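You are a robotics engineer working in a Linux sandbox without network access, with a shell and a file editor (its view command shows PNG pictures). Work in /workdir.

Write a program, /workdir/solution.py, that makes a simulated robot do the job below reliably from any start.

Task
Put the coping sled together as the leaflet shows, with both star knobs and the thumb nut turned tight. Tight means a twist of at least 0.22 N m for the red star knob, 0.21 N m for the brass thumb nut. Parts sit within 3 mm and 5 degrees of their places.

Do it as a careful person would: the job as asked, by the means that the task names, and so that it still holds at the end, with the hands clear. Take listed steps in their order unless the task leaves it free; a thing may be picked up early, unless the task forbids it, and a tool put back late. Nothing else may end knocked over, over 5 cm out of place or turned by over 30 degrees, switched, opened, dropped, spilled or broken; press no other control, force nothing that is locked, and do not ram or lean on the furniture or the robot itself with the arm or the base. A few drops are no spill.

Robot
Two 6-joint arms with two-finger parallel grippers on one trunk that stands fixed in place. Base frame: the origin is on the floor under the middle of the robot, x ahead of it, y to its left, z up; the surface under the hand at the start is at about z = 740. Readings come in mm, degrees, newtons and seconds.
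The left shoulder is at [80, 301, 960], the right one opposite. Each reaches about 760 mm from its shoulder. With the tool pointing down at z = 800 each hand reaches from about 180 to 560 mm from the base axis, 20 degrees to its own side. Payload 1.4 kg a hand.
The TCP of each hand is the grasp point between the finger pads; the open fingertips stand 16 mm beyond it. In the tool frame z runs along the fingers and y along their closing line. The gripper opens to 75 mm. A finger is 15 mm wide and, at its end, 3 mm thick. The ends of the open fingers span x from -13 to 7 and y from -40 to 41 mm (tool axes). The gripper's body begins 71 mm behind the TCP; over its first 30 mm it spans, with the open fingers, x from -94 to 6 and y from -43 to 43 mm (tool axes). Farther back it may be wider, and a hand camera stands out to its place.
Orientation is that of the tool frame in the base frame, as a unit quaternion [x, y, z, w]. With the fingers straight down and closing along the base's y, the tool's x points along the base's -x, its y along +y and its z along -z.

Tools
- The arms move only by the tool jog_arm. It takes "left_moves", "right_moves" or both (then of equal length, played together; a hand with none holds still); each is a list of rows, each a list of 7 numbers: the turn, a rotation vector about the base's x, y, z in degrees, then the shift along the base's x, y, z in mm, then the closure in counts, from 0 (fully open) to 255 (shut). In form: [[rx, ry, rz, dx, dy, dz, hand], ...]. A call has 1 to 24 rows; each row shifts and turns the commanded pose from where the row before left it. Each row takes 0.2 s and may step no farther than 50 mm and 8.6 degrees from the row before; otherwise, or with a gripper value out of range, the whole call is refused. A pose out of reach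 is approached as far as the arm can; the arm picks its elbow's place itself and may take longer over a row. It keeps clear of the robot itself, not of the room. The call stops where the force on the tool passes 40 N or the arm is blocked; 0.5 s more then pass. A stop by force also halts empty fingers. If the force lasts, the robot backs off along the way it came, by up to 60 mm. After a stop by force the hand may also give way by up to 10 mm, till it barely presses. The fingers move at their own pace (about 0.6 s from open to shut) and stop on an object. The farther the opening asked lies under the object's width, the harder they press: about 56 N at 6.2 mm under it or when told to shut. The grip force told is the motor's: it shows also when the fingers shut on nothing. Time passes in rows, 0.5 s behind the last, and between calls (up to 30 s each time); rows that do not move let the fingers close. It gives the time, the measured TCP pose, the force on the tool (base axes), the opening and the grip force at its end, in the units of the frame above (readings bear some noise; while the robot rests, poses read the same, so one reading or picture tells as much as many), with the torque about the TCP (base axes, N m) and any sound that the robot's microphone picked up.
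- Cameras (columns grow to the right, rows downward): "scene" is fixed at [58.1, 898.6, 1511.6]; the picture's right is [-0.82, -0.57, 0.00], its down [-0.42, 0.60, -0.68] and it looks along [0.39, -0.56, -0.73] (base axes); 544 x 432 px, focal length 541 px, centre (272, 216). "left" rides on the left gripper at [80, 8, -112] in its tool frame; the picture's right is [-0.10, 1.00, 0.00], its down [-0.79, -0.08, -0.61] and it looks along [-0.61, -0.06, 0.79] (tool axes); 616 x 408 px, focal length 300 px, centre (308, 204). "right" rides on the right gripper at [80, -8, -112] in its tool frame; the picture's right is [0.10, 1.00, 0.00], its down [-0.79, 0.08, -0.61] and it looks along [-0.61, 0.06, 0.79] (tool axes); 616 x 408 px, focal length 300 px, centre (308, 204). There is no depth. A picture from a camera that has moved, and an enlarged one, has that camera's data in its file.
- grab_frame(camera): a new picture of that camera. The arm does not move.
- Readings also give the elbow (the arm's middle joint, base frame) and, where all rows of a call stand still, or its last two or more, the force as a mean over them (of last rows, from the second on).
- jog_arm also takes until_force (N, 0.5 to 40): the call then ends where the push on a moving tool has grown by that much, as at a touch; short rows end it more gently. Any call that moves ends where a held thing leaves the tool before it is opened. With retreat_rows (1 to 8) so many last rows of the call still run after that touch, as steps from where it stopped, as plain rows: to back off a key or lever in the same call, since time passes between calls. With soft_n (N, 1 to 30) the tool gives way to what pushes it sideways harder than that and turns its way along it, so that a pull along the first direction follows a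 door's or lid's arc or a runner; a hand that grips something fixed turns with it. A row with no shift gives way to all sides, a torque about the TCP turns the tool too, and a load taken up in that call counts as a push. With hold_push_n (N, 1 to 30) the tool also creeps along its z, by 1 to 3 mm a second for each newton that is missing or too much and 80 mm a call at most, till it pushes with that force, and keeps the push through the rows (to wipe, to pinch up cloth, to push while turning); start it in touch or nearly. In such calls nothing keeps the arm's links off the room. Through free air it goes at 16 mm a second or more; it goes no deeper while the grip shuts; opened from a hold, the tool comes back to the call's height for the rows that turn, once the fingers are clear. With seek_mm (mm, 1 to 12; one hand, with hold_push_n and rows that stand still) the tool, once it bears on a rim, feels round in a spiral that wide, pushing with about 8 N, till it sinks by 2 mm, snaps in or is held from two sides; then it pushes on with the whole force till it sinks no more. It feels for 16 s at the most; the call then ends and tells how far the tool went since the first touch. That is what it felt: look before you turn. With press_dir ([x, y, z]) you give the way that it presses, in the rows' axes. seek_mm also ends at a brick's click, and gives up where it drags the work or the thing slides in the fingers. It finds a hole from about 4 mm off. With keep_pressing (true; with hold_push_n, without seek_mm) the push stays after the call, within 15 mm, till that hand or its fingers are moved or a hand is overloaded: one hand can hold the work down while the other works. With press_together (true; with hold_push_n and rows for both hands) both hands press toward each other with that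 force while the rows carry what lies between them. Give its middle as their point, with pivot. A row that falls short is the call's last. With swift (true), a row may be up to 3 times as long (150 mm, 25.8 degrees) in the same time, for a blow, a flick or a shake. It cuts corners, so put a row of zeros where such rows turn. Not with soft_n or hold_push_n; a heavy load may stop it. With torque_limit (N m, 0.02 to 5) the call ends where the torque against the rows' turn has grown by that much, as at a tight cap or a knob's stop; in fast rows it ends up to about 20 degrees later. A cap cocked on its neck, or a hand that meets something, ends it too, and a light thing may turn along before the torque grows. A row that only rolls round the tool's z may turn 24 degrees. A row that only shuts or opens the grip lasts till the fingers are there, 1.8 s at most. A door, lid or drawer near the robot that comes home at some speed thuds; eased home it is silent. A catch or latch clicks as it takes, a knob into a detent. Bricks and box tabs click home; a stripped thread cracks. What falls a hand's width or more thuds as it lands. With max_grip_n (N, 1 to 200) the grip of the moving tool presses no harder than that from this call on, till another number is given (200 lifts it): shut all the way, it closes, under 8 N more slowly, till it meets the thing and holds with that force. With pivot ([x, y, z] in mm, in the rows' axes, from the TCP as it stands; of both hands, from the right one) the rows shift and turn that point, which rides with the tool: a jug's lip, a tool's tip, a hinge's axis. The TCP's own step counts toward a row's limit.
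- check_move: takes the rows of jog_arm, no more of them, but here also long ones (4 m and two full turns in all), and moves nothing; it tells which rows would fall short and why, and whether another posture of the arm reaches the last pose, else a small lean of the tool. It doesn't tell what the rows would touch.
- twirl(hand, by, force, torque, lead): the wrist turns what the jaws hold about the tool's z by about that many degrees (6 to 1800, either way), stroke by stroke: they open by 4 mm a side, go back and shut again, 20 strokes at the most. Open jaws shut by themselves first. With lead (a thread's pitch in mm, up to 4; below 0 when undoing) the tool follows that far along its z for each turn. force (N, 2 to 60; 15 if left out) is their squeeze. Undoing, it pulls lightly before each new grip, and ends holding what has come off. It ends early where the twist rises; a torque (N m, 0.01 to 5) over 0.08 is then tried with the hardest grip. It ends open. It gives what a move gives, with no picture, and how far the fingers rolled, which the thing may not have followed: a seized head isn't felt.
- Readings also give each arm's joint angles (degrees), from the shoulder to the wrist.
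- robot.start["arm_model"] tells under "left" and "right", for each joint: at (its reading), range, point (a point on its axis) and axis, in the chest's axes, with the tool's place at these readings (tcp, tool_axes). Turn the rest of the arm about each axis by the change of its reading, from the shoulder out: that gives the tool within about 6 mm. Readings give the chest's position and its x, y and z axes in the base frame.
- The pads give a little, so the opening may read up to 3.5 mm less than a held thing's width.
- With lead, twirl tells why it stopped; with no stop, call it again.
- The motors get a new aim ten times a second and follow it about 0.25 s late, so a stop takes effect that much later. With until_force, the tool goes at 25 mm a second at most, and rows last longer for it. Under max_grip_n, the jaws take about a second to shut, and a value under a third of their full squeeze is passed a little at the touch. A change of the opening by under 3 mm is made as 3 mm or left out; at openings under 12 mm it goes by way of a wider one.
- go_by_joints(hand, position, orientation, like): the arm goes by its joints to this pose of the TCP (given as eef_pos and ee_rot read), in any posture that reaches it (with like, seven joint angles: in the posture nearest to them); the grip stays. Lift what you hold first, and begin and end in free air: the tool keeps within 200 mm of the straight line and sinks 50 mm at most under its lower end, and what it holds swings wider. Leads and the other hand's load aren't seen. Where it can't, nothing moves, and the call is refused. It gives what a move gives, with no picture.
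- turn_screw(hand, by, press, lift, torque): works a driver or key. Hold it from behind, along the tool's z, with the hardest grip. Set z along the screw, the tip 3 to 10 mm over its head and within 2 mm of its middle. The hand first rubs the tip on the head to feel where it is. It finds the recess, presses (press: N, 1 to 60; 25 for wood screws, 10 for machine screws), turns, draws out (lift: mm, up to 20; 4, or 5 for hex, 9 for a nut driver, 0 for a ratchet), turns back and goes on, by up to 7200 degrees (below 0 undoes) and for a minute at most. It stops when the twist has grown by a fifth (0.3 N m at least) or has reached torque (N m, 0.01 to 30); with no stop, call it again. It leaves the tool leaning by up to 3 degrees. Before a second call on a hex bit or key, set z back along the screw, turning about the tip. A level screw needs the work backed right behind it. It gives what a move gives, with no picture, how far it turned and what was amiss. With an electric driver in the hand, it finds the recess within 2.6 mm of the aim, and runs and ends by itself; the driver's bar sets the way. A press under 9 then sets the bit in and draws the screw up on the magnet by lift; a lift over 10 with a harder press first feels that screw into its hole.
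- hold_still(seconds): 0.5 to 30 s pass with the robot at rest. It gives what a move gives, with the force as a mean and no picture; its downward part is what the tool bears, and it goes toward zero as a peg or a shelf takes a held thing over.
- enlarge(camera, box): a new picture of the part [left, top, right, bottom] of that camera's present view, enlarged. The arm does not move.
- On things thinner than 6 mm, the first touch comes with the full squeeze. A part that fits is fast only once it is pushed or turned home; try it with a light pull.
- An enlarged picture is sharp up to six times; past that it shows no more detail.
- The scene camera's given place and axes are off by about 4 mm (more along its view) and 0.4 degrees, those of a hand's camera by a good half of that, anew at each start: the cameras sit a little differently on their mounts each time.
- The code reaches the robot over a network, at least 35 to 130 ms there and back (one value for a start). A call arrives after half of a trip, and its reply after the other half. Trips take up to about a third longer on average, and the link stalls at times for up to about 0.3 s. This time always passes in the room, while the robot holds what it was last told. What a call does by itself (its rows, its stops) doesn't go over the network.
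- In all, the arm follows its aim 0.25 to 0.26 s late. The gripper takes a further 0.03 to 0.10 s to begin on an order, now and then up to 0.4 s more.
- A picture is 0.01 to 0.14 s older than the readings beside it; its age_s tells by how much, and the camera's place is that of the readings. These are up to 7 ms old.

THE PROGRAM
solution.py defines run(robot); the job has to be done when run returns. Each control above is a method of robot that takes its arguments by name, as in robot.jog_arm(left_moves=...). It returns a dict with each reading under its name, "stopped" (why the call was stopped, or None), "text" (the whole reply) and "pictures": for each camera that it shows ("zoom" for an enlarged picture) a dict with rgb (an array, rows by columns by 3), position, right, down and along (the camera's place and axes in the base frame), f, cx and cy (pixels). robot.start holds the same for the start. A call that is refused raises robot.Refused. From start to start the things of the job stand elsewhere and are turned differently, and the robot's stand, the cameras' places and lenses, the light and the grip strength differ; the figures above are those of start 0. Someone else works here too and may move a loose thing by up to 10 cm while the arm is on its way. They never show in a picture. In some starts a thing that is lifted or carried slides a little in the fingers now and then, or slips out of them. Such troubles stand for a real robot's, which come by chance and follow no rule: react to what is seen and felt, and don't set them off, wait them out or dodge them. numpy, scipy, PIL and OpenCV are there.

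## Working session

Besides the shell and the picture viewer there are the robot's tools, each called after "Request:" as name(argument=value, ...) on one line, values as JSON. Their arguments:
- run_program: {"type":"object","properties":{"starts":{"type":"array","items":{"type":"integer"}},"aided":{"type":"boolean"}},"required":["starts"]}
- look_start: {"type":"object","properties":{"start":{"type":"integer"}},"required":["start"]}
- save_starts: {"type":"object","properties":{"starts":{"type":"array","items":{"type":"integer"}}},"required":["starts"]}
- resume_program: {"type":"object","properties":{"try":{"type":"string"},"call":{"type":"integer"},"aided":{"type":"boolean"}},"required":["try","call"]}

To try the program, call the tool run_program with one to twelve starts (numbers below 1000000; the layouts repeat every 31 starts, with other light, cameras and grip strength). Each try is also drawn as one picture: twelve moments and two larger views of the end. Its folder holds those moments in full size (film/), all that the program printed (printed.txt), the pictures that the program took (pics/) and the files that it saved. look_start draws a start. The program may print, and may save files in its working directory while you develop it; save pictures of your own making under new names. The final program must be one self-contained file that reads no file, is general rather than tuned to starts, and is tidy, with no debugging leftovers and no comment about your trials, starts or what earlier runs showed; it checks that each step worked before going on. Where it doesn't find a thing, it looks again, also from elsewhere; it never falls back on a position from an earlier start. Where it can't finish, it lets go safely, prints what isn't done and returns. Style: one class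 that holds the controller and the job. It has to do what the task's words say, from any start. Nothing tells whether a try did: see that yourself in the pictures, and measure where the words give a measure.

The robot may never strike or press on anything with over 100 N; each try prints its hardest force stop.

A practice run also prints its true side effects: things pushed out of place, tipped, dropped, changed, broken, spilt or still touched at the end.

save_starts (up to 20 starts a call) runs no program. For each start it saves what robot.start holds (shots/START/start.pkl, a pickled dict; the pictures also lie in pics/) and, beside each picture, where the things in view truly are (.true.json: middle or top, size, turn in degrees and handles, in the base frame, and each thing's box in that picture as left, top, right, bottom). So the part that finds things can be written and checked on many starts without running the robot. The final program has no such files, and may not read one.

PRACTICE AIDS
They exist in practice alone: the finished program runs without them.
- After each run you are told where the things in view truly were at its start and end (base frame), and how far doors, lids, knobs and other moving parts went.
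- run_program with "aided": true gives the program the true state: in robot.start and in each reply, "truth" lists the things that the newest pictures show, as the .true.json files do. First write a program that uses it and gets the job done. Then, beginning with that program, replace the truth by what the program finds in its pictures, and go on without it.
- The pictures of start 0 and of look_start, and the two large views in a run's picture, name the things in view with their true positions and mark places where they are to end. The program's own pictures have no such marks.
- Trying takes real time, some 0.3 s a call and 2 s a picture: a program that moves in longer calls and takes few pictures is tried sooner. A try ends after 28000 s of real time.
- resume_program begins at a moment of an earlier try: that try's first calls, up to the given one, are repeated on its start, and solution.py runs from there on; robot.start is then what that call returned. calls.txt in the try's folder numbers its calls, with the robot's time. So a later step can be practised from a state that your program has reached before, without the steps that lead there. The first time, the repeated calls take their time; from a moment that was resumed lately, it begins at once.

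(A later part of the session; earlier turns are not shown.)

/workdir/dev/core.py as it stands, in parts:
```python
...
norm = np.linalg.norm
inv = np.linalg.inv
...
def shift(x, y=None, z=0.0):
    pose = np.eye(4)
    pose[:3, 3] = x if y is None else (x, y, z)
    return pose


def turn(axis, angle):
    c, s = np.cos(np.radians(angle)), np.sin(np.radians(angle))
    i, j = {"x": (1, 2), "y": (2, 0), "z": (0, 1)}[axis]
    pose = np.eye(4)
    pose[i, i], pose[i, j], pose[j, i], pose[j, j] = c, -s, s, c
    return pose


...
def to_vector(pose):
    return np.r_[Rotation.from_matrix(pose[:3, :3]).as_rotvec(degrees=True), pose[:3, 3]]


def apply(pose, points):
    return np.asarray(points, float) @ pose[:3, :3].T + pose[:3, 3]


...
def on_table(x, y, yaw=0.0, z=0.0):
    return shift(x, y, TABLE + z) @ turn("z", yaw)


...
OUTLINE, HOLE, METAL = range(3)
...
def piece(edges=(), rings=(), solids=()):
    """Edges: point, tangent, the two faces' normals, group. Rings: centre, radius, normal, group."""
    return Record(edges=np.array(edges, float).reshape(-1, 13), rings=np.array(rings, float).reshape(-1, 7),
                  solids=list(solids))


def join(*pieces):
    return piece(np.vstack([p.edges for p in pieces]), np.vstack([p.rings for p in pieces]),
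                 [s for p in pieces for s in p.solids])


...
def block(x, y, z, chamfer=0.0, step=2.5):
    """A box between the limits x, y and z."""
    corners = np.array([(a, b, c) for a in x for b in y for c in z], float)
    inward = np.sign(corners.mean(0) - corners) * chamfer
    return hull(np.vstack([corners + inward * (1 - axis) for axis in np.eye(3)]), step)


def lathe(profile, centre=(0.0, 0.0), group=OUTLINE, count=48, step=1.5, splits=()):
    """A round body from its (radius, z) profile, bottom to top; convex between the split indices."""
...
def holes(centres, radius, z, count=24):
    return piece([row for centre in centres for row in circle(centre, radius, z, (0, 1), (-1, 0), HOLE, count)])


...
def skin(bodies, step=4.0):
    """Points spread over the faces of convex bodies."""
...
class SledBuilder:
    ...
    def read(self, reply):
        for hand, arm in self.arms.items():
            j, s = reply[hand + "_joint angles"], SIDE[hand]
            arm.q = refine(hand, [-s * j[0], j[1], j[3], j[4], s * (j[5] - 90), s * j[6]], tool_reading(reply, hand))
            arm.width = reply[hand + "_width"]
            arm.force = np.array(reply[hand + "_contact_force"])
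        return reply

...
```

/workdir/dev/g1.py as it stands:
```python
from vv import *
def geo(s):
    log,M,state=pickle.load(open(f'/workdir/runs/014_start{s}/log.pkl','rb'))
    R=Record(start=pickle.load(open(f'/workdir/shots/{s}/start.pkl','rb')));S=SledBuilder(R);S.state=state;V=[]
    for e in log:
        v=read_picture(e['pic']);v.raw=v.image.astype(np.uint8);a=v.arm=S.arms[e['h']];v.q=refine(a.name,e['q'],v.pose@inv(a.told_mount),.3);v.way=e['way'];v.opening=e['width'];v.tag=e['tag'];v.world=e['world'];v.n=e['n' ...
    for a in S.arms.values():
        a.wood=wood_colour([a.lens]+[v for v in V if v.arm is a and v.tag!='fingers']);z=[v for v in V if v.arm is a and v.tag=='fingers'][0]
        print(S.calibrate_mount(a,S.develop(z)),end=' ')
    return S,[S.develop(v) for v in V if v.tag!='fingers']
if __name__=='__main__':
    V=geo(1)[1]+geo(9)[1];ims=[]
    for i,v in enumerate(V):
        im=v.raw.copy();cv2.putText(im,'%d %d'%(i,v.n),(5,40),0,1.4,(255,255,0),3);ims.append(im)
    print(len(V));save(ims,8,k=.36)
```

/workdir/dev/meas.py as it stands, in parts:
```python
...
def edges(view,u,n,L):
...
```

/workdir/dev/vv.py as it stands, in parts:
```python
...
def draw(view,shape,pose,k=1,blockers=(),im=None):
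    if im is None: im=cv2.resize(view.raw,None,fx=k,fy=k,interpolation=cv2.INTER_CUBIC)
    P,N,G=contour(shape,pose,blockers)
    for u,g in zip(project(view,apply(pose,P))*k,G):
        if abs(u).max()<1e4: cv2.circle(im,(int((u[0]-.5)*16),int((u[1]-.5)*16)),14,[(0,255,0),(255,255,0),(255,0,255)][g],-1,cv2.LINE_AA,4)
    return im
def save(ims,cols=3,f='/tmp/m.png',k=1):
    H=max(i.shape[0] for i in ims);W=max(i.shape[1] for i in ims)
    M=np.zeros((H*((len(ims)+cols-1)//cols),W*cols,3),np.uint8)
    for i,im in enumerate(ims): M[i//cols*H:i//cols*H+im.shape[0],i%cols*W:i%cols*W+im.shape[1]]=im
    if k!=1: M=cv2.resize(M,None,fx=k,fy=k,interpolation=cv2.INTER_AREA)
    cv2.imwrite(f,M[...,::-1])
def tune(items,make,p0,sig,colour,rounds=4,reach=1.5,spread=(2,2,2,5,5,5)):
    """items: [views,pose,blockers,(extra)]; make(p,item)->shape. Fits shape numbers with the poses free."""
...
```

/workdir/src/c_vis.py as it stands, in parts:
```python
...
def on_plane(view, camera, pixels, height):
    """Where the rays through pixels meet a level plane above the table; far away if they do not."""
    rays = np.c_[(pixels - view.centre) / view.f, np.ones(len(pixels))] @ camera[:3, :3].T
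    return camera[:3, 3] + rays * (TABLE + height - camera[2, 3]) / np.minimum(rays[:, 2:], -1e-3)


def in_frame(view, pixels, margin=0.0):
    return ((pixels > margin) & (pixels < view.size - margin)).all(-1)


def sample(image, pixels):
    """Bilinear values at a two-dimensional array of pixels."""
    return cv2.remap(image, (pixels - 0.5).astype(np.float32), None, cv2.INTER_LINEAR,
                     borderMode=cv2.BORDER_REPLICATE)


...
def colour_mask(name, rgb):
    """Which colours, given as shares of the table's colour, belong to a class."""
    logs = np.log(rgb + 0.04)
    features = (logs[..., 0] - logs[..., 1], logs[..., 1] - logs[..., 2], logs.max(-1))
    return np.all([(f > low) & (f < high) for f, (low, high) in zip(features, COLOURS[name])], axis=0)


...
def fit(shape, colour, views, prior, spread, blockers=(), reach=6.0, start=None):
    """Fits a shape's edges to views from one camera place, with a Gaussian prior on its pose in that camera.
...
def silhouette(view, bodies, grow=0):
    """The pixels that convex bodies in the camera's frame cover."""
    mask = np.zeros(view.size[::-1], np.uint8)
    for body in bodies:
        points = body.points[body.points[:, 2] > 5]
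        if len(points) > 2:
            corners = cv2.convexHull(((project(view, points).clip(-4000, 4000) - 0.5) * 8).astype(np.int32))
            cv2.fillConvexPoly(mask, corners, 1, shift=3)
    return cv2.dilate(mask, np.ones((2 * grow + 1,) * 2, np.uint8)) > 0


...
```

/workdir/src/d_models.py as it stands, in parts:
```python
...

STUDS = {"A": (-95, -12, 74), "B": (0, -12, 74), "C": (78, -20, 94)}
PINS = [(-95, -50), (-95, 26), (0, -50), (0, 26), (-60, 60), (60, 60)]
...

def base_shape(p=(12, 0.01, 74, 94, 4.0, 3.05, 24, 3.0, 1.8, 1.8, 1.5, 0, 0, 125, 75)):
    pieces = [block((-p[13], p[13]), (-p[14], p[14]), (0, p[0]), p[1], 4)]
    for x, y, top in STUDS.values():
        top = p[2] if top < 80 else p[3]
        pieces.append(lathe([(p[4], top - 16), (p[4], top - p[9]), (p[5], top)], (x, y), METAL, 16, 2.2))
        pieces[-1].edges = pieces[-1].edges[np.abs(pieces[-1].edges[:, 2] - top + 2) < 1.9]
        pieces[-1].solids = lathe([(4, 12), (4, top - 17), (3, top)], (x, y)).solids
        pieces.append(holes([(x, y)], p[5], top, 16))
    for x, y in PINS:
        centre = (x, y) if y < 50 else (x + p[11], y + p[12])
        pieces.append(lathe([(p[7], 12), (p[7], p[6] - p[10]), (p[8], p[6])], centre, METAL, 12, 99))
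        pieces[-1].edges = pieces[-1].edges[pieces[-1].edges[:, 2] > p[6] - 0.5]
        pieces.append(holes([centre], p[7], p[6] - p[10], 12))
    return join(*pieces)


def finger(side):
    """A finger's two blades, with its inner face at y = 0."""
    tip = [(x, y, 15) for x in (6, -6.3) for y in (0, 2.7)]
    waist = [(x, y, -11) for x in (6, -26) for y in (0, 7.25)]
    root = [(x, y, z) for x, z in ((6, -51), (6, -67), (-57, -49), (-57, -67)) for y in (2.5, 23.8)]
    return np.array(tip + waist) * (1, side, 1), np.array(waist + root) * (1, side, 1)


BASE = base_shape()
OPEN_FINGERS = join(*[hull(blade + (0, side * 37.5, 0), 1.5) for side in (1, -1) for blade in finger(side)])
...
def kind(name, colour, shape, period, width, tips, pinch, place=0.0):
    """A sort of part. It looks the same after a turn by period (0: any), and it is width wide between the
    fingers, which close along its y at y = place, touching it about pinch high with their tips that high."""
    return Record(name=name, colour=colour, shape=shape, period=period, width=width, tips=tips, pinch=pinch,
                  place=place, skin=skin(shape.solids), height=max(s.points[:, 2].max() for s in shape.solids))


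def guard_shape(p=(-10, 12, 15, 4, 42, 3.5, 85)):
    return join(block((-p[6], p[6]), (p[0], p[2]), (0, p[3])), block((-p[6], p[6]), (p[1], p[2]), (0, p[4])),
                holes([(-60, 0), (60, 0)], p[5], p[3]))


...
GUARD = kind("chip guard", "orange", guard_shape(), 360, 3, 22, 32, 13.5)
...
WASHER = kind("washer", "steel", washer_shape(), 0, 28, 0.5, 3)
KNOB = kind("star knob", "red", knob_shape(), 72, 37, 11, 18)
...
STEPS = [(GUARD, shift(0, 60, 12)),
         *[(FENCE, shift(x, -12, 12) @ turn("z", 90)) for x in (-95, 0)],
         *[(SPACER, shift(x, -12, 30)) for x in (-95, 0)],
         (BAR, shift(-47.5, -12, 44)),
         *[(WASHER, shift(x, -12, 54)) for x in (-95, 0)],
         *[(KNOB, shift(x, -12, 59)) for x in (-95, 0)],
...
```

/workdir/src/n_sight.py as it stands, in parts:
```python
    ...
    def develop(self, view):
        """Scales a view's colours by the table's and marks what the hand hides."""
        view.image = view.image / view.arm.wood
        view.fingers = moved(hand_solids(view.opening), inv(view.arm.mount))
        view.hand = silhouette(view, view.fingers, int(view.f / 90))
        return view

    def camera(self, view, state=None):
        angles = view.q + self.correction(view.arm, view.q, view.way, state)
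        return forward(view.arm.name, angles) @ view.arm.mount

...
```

```bash
cd /workdir; python3 - <<'EOF'
p='src/d_models.py';s=open(p).read()
a=s.index('def base_shape');b=s.index('def finger')
s=s[:a]+'''def stud(x, y, top):
    tip = lathe([(4, top - 16), (4, top - 1.9), (3.05, top)], (x, y), METAL, 16, 2.2)
    return join(piece(tip.edges[np.abs(tip.edges[:, 2] - top + 2) < 1], tip.rings), holes([(x, y)], 3.05, top, 16),
                piece(solids=lathe([(4, 12), (4, top - 2), (3, top)], (x, y)).solids))


def pin(x, y):
    tip = lathe([(3, 12), (3, PIN_TOP - 1.2), (1.85, PIN_TOP)], (x, y), METAL, 12, 99)
    return join(piece(tip.edges[tip.edges[:, 2] == PIN_TOP], solids=tip.solids), holes([(x, y)], 3, PIN_TOP - 1.2, 12))


'''+s[b:]
s=s.replace('''STUDS = {"A": (-95, -12, 74), "B": (0, -12, 74), "C": (78, -20, 94)}''','''STUDS = {"A": (-95, -12, 74.8), "B": (0, -12, 74.8), "C": (78, -20, 95.2)}
PIN_TOP = 24.0''')
s=s.replace("BASE = base_shape()","BASE = join(block((-125, 125), (-75, 75), (0, 12), step=4), *[stud(*s) for s in STUDS.values()], *[pin(*p) for p in PINS])")
open(p,'w').write(s)
p='src/c_vis.py';s=open(p).read()
s+='''

def cropped(view, corner, size, scale):
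    return Record(f=view.f * scale, centre=(view.centre - corner) * scale, size=np.ceil(size * scale).astype(int))


def match_blobs(view, camera, kind, rests):
    """Poses, each a turn of one of the resting poses, in which a kind of part would fill a patch of its colour."""
    mask = cv2.morphologyEx((colour_mask(kind.colour, view.image) & ~view.hand).astype(np.uint8), cv2.MORPH_CLOSE,
                            np.ones((3, 3)))
    mask = cv2.morphologyEx(mask, cv2.MORPH_OPEN, np.ones((3, 3)))
    count, labels, boxes, centres = cv2.connectedComponentsWithStats(mask)
    matches = []
    for i in np.flatnonzero(boxes[1:, 4] > 40) + 1:
        point = on_plane(view, camera, centres[i:i + 1], kind.height / 2)[0]
        per_mm = view.f / apply(inv(camera), point)[2]
        if not 0.1 < boxes[i, 4] / per_mm ** 2 / kind.area < 2.2:
            continue
        corner = boxes[i, :2] + boxes[i, 2:4] / 2 - kind.radius * 1.7 * per_mm
        scale = 70 / (kind.radius * 3.4 * per_mm)
        crop = cropped(view, corner, np.full(2, 70 / scale), scale)
        pixels = np.dstack(np.meshgrid(*[np.arange(n) + 0.5 for n in crop.size]))
        source = pixels / scale + corner
        shown = in_frame(view, source) & (sample(view.hand.astype(np.float32), source) == 0)
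        blob = (sample((labels == i).astype(np.float32), source) > 0.5) & shown
        best = (0.45, None)
        for rest, period in rests:
            for yaw in np.arange(0, period or 1, 9):
                pose = on_table(*point[:2], yaw) @ rest
                for _ in range(3):
                    cover = silhouette(crop, [apply(inv(camera) @ pose, body.points) for body in kind.shape.solids])
                    seen = cover & shown
                    if not (seen & blob).any():
                        break
                    overlap = (seen & blob).sum() / (seen | blob).sum() * min(1, 1.6 * seen.sum() / cover.sum())
                    best = max(best, (overlap, pose), key=lambda match: match[0])
                    ends = on_plane(crop, camera, np.array([pixels[seen].mean(0), pixels[blob].mean(0)]), kind.height / 2)
                    pose = shift(ends[1] - ends[0]) @ pose
        if best[1] is not None:
            matches.append(best)
    return matches
'''
s=s.replace('''    """The pixels that convex bodies in the camera's frame cover."""
    mask = np.zeros(view.size[::-1], np.uint8)
    for body in bodies:
        points = body.points[body.points[:, 2] > 5]
''','''    """The pixels that convex bodies cover, each given by its corners in the camera's frame."""
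    mask = np.zeros(view.size[::-1], np.uint8)
    for points in bodies:
        points = points[points[:, 2] > 5]
''')
open(p,'w').write(s)
p='src/n_sight.py';s=open(p).read()
s=s.replace("silhouette(view, view.fingers, int","silhouette(view, [body.points for body in view.fingers], int")
open(p,'w').write(s)
p='src/d_models.py';s=open(p).read()
s=s.replace('''    return Record(name=name, colour=colour, shape=shape, period=period, width=width, tips=tips, pinch=pinch,
                  place=place, skin=skin(shape.solids), height=max(s.points[:, 2].max() for s in shape.solids))''','''    points = skin(shape.solids)
    extent = np.ptp(np.vstack([body.points for body in shape.solids]), axis=0)
    return Record(name=name, colour=colour, shape=shape, period=period, width=width, tips=tips, pinch=pinch,
                  place=place, skin=points, height=extent[2], radius=norm(extent) / 2, area=np.sort(extent)[1:].prod())''')
open(p,'w').write(s)
EOF
cd dev; cat > g6.py <<'EOF'
from g1 import *
import inspect,sys
MK={'chip guard':guard_shape,'fence block':fence_shape,'clamp bar':bar_shape,'spacer':spacer_shape,'washer':washer_shape,'star knob':knob_shape,'walnut grip':grip_shape,'thumb nut':nut_shape}
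KN={k.name:k for k,_ in STEPS}
G={}
for s in (1,9):
    S,V=geo(s)
    for v in V: v.cam=S.camera(v);G.setdefault((v.tag,s,v.n),[]).append(v)
def items_of(name):
    k=KN[name];items=[]
    for (tag,s,n),vs in G.items():
        if tag!=name: continue
        v=vs[0];m=match_blobs(v,v.cam,k,[(shift(0,0,17*(k is WASHER)),k.period)])
        if not m: print('none',s,n);continue
        o,P=min(m,key=lambda m:norm(m[1][:2,3]-v.world[:2,3]));P=inv(v.cam)@P
        f=fit(k.shape,k.colour,[v],P,np.diag([3,3,5,25,25,25.])**2,v.fingers,8)
        f=fit(k.shape,k.colour,vs,f.pose,np.diag([3,3,5,25,25,25.])**2,v.fingers,4)
        print(name,s,n,'%.2f %.2f'%(o,f.share),to_vector(inv(v.world)@v.cam@f.pose));items.append([vs,f.pose,v.fingers])
    return items
def show(items,shape): return [draw(it[0][0],shape,it[1],1,it[2]) for it in items]
def do(name,sig,make=None,p0=None,rounds=5):
    items=items_of(name);make=make or MK[name];p0=p0 or inspect.signature(make).parameters['p'].default
    p=tune(items,lambda p,k:make(p),p0,sig,KN[name].colour,rounds,1.2);return show(items,make(p))
if __name__=='__main__':
    ims=[]
    ims+=do('chip guard',[2,2,.01,2,.01,.5,.01]);ims+=do('fence block',[.01,.5,.5,.5,.5,.5]);ims+=do('clamp bar',[.01,.5,.5,.5,.5,.5])
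    ims+=do('spacer',[.01,.5,.5,.3])
    save(ims,4,k=.75)
EOF
python3 g6.py
```

```text
False True True True chip guard 1 9 0.55 0.91 [ -0.15  -2.03   0.42  30.83 -12.1  -43.56]
none 1 10
chip guard 1 11 0.75 0.74 [-4.45 -1.38  2.7  -0.26 -1.67 -5.14]
none 1 12
p [-10.05  14.55  15.     2.53  42.     3.79  85.  ] 
sd [0.13 0.37 0.01 0.64 0.01 0.08 0.01] med 0.078
fence block 1 5 0.86 0.98 [-1.66 -2.32 -0.18  1.23 -5.62 -1.5 ]
fence block 1 6 0.66 0.98 [-0.14 -2.15  0.29  0.63  2.54 -5.33]
none 1 7
none 1 8
p [54.   12.87 17.44  4.61  3.48 38.06] 
sd [0.01 0.03 0.08 0.03 0.03 0.06] med 0.076
clamp bar 1 1 0.77 0.89 [  3.28   0.28 179.96  -0.41  -2.64  -1.21]
clamp bar 1 2 0.72 0.71 [  -2.84   -1.79 -179.06   -0.6    -0.94   -3.07]
none 1 3
none 1 4
p [66.   14.9   9.72  4.77 47.61  0.12] 
sd [0.01 0.06 0.09 0.04 0.11 0.18] med 0.084
spacer 1 13 0.92 0.84 [  3.66  -4.62  96.96 -13.99   7.41   9.49]
spacer 1 14 0.76 0.59 [  3.17  -3.75  96.93 -13.27  -2.92  17.67]
spacer 1 15 0.63 0.34 [  3.52  -6.33  96.97 -12.78   4.28  -1.09]
spacer 1 16 0.56 0.47 [ -5.26   6.12  96.66 -11.83   2.56  17.95]
p [10.   14.01  4.54  0.5 ] 
sd [0.01 0.11 0.06 0.12] med 0.053
```

View /tmp/m.png

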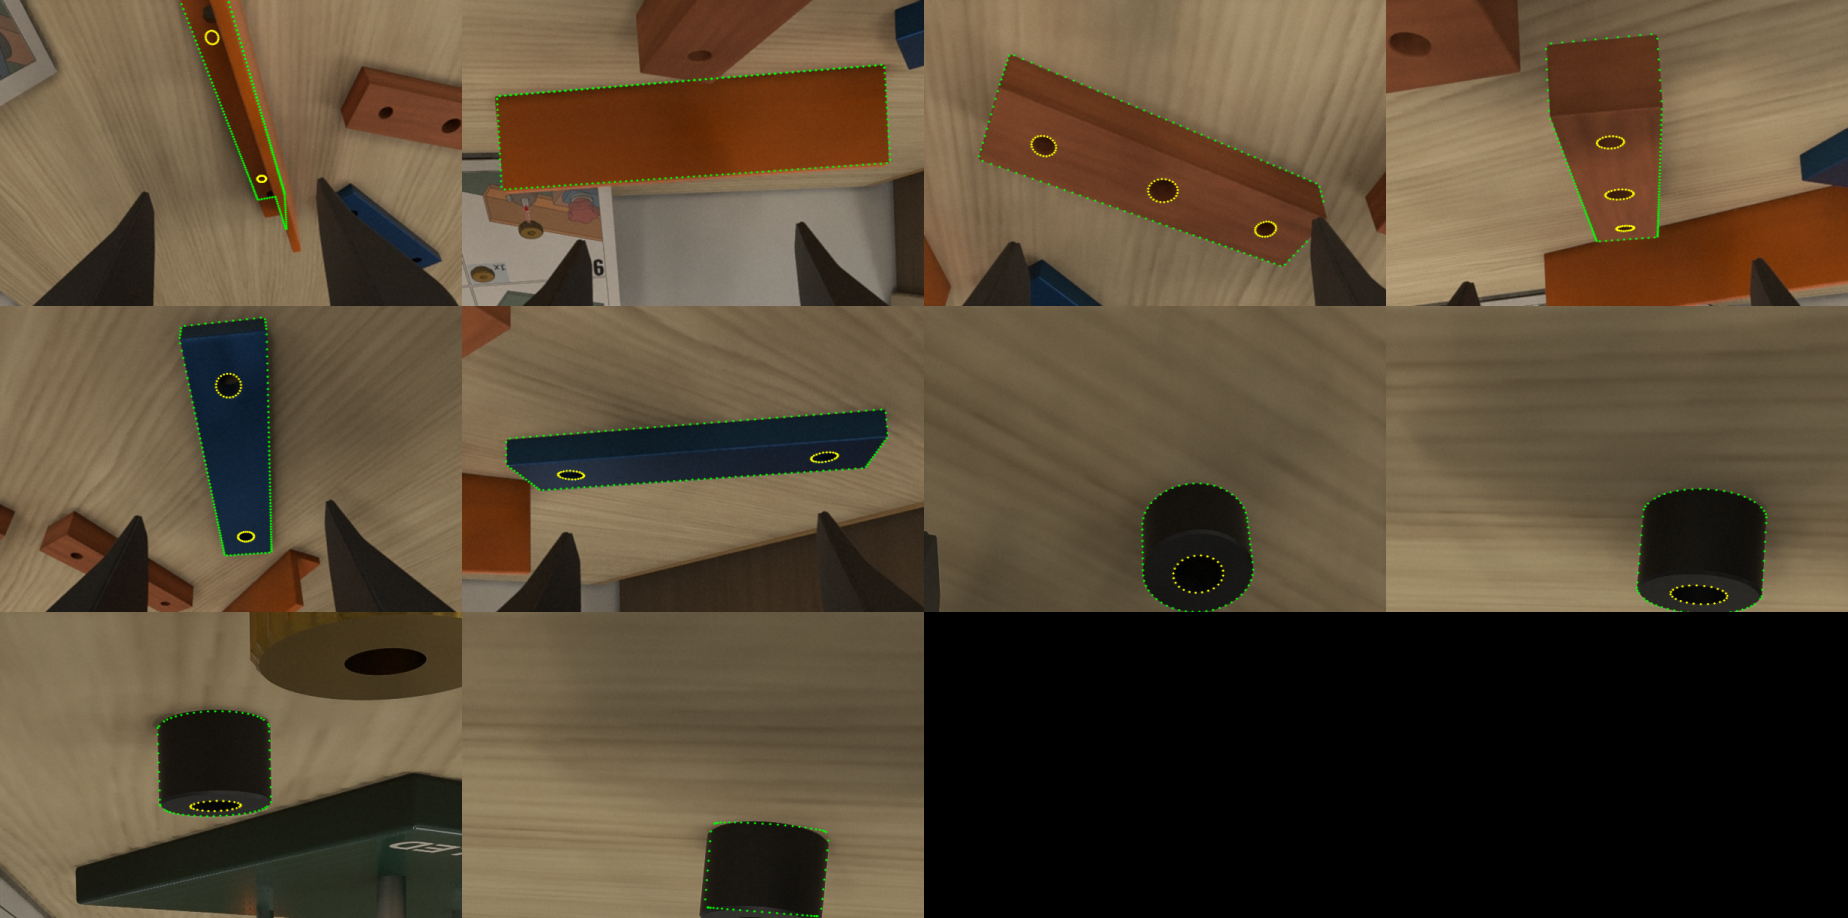

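```bash
cd /workdir/dev; cat > g7.py <<'EOF'
from g6 import *
import g6
def items_of(name):
    k=KN[name];items=[]
    for (tag,s,n),vs in G.items():
        if tag!=name: continue
        v=vs[0];best=None;m=colour_mask(k.colour,v.image)&~v.hand
        for yaw in ((0,180) if k is GUARD else np.arange(0,72,12) if k is KNOB else (0,)):
          P0=inv(v.cam)@v.world@turn('z',yaw)
          from scipy.signal import fftconvolve
          sil=silhouette(v,[apply(P0,b.points) for b in k.shape.solids]).astype(np.float32)
          c=fftconvolve(m*2.-1,sil[::-1,::-1],'full');H,W=sil.shape;yy,xx=np.mgrid[:c.shape[0],:c.shape[1]];c-=np.hypot(yy-H+1,xx-W+1)*sil.sum()/1500
          i,j=np.unravel_index(c.argmax(),c.shape)
          for P in (P0,shift(np.array([j-W+1,i-H+1,0])*P0[2,3]/v.f)@P0):
            f=fit(k.shape,k.colour,[v],P,np.diag([3,3,5,8,8,8.])**2,v.fingers,6)
            f=fit(k.shape,k.colour,vs,f.pose,np.diag([3,3,5,8,8,8.])**2,v.fingers,3)
            if best is None or f.count>best.count: best=f
        f=best;print(name,s,n,'%.2f'%(f.share),to_vector(inv(v.world)@v.cam@f.pose))
        if (s,n) not in SKIP: items.append([vs,f.pose,v.fingers])
    return items
SKIP={(1,16),(1,19),(1,24),(9,5),(1,31),(1,8),(1,4)}
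g6.items_of=items_of
if __name__=='__main__':
    ims=[]
    ims+=do('chip guard',[2,2,1,2,.5,.5,.01],p0=(-10,11,15,5,42,3.6,85));ims+=do('fence block',[.01,.5,.5,.5,.5,.5])[2:];ims+=do('clamp bar',[.01,.5,.5,.5,.5,.5])[2:]
    ims+=do('washer',[.01,.5,.5,.3]);ims+=do('thumb nut',[.01,1,1,1,1,.5,2]);ims+=do('star knob',[.01,1,2,1,1,1,2]);ims+=do('walnut grip',[.01]+[1]*8)
    save(ims,5,k=.62)
EOF
python3 g7.py
```

```text
False True True True chip guard 1 9 0.89 [ -0.21  -1.99   0.41  36.94 -12.06 -43.39]
chip guard 1 10 0.24 [ -2.83   4.    -2.08 -21.15 -26.07 -30.73]
chip guard 1 11 0.79 [-4.57 -1.2   2.3  -0.36 -1.64 -5.09]
chip guard 1 12 0.21 [  3.01  -1.7    0.14  -6.58 -14.05  -2.7 ]
p [-9.81 11.22 15.05  4.16 40.46  3.6  85.  ] 
sd [0.12 0.35 0.13 0.35 0.12 0.08 0.01] med 0.175
fence block 1 5 0.98 [-1.66 -2.31 -0.19  1.22 -5.62 -1.49]
fence block 1 6 0.98 [-0.14 -2.15  0.29  0.63  2.54 -5.33]
fence block 1 7 0.77 [-0.7  -1.37  0.38  0.79 -2.93  1.13]
fence block 1 8 0.74 [-0.81 -1.26  0.21  0.07 -3.12  1.4 ]
p [54.   12.87 17.57  4.59  3.46 38.07] 
sd [0.01 0.03 0.05 0.03 0.03 0.05] med 0.078
clamp bar 1 1 0.98 [-0.63  3.85 -0.11  3.01 -2.74 -1.91]
clamp bar 1 2 0.71 [-1.17  1.82  0.92 -0.6  -0.95 -3.07]
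clamp bar 1 3 0.15 [-5.09  1.8  -0.34 13.86  1.46 -9.79]
clamp bar 1 4 0.14 [-0.62  2.17 -0.21  0.72 -4.08 -4.78]
p [66.   15.39  9.55  4.69 47.59 -0.07] 
sd [0.01 0.05 0.08 0.04 0.09 0.15] med 0.102
washer 1 17 0.87 [ 0.53  7.54 -0.02  5.46 -0.01 -1.14]
washer 1 18 0.83 [-6.89  0.87 -0.03  2.43 22.27 -0.3 ]
washer 1 19 0.87 [ 6.23 -7.35 -0.13 25.85  1.46 -7.07]
washer 1 20 0.69 [ -3.46   2.76   0.03 -13.27  22.78  14.06]
p [14.    3.61  3.9   0.6 ] 
sd [0.01 0.14 0.1  0.17] med 0.100
thumb nut 1 21 0.90 [ 2.29 -3.96  0.03 -3.13 12.85  6.23]
thumb nut 1 22 0.78 [ 1.47 -4.84  2.95 -0.5   4.21 12.55]
thumb nut 1 23 0.63 [  0.36   3.23  -0.08 -12.81   7.98  19.55]
thumb nut 1 24 0.58 [  0.16   3.43  -0.02 -13.57   7.58  18.62]
p [14.3   6.3  13.89 13.37 15.36  4.29  8.88] 
sd [0.01 0.11 0.25 0.14 0.1  0.05 0.1 ] med 0.033
star knob 1 25 0.70 [-5.84  0.59 55.73 11.74 -5.1   7.03]
star knob 1 26 0.53 [ -5.07  -0.83 -15.05   5.06  -4.1   -3.88]
star knob 9 3 0.67 [  2.5   -0.2  -16.75  -0.71   4.18  -7.48]
star knob 9 4 0.38 [  0.5    0.76  50.09  -1.79   1.23 -13.8 ]
star knob 9 5 0.66 [ 1.89 -1.56 54.47 -0.81  3.19 -8.12]
p [17.7   2.49 10.59 22.92  1.31  1.67  9.64] 
sd [0.01 0.06 0.15 0.19 0.16 0.21 0.13] med 0.063
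walnut grip 1 29 0.48 [-3.81 -0.36 -0.22 -5.62 -4.3  -5.3 ]
walnut grip 1 31 0.73 [ -4.82   4.32   0.68 -17.13  -1.75  -9.17]
walnut grip 9 1 0.39 [ -2.27  -4.02  -0.51   2.83  -0.14 -10.44]
walnut grip 9 2 0.59 [ -2.35  -2.28   1.92   2.36   0.14 -11.73]
p [18.   17.91 13.46 14.87 16.52 16.5  14.46 12.16  4.39] 
sd [0.01 0.08 0.14 0.07 0.06 0.06 0.1  0.2  0.19] med 0.103
```

View /tmp/m.png

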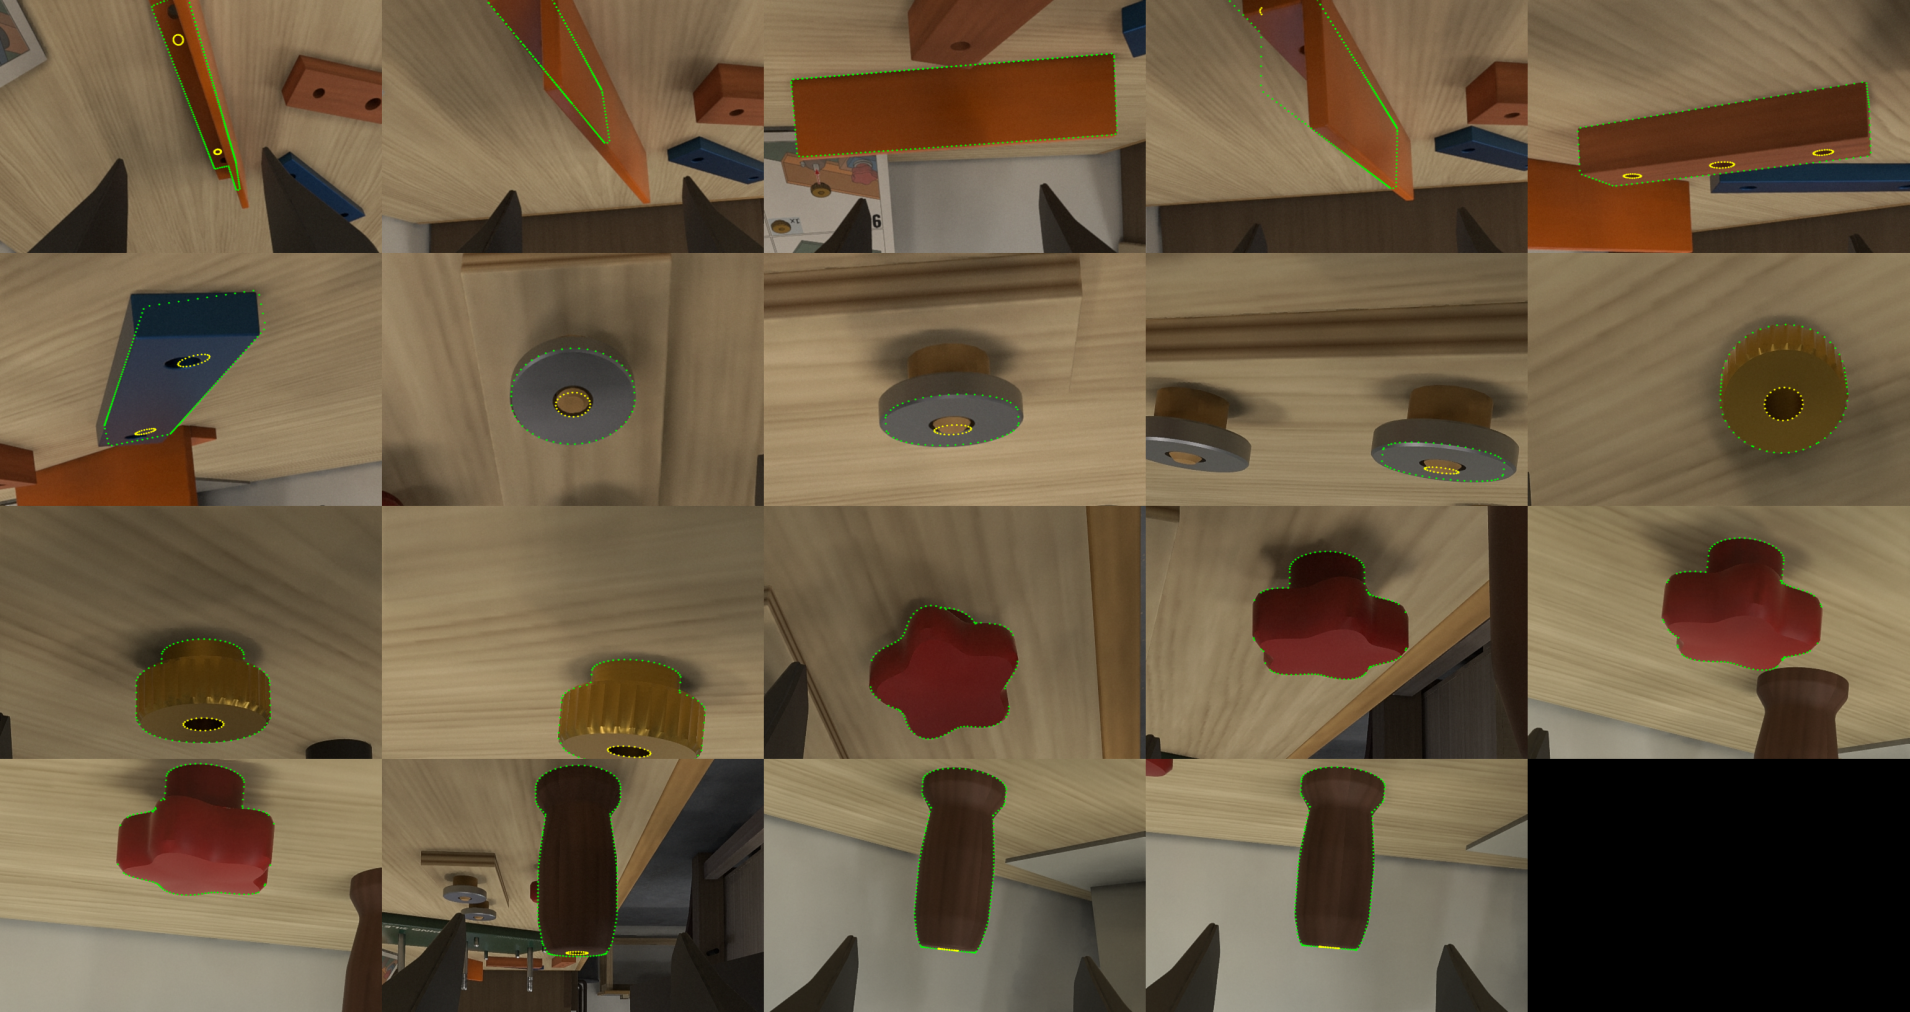

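```bash
cd /workdir/dev; cat > g8.py <<'EOF'
from g7 import *
ims=[]
for n in (9,10,12):
    for v in G[('chip guard',1,n)][:2]:
        ims.append(draw(v,guard_shape((-10,11,15,5,42,3.6,85)),inv(v.cam)@v.world,1,v.fingers))
v=G[('walnut grip',9,2)][0];ims.append(cv2.resize(v.raw[0:220,160:460],None,fx=1.85,fy=1.85))
v=G[('chip guard',1,9)][2];ims.append(v.raw)
ims.append(np.array(Image.open('/workdir/runs/005_start3/pics/030_zoom.png').convert('RGB')))
save(ims,3,k=1)
EOF
python3 g8.py
```

```text
False True True True 
```

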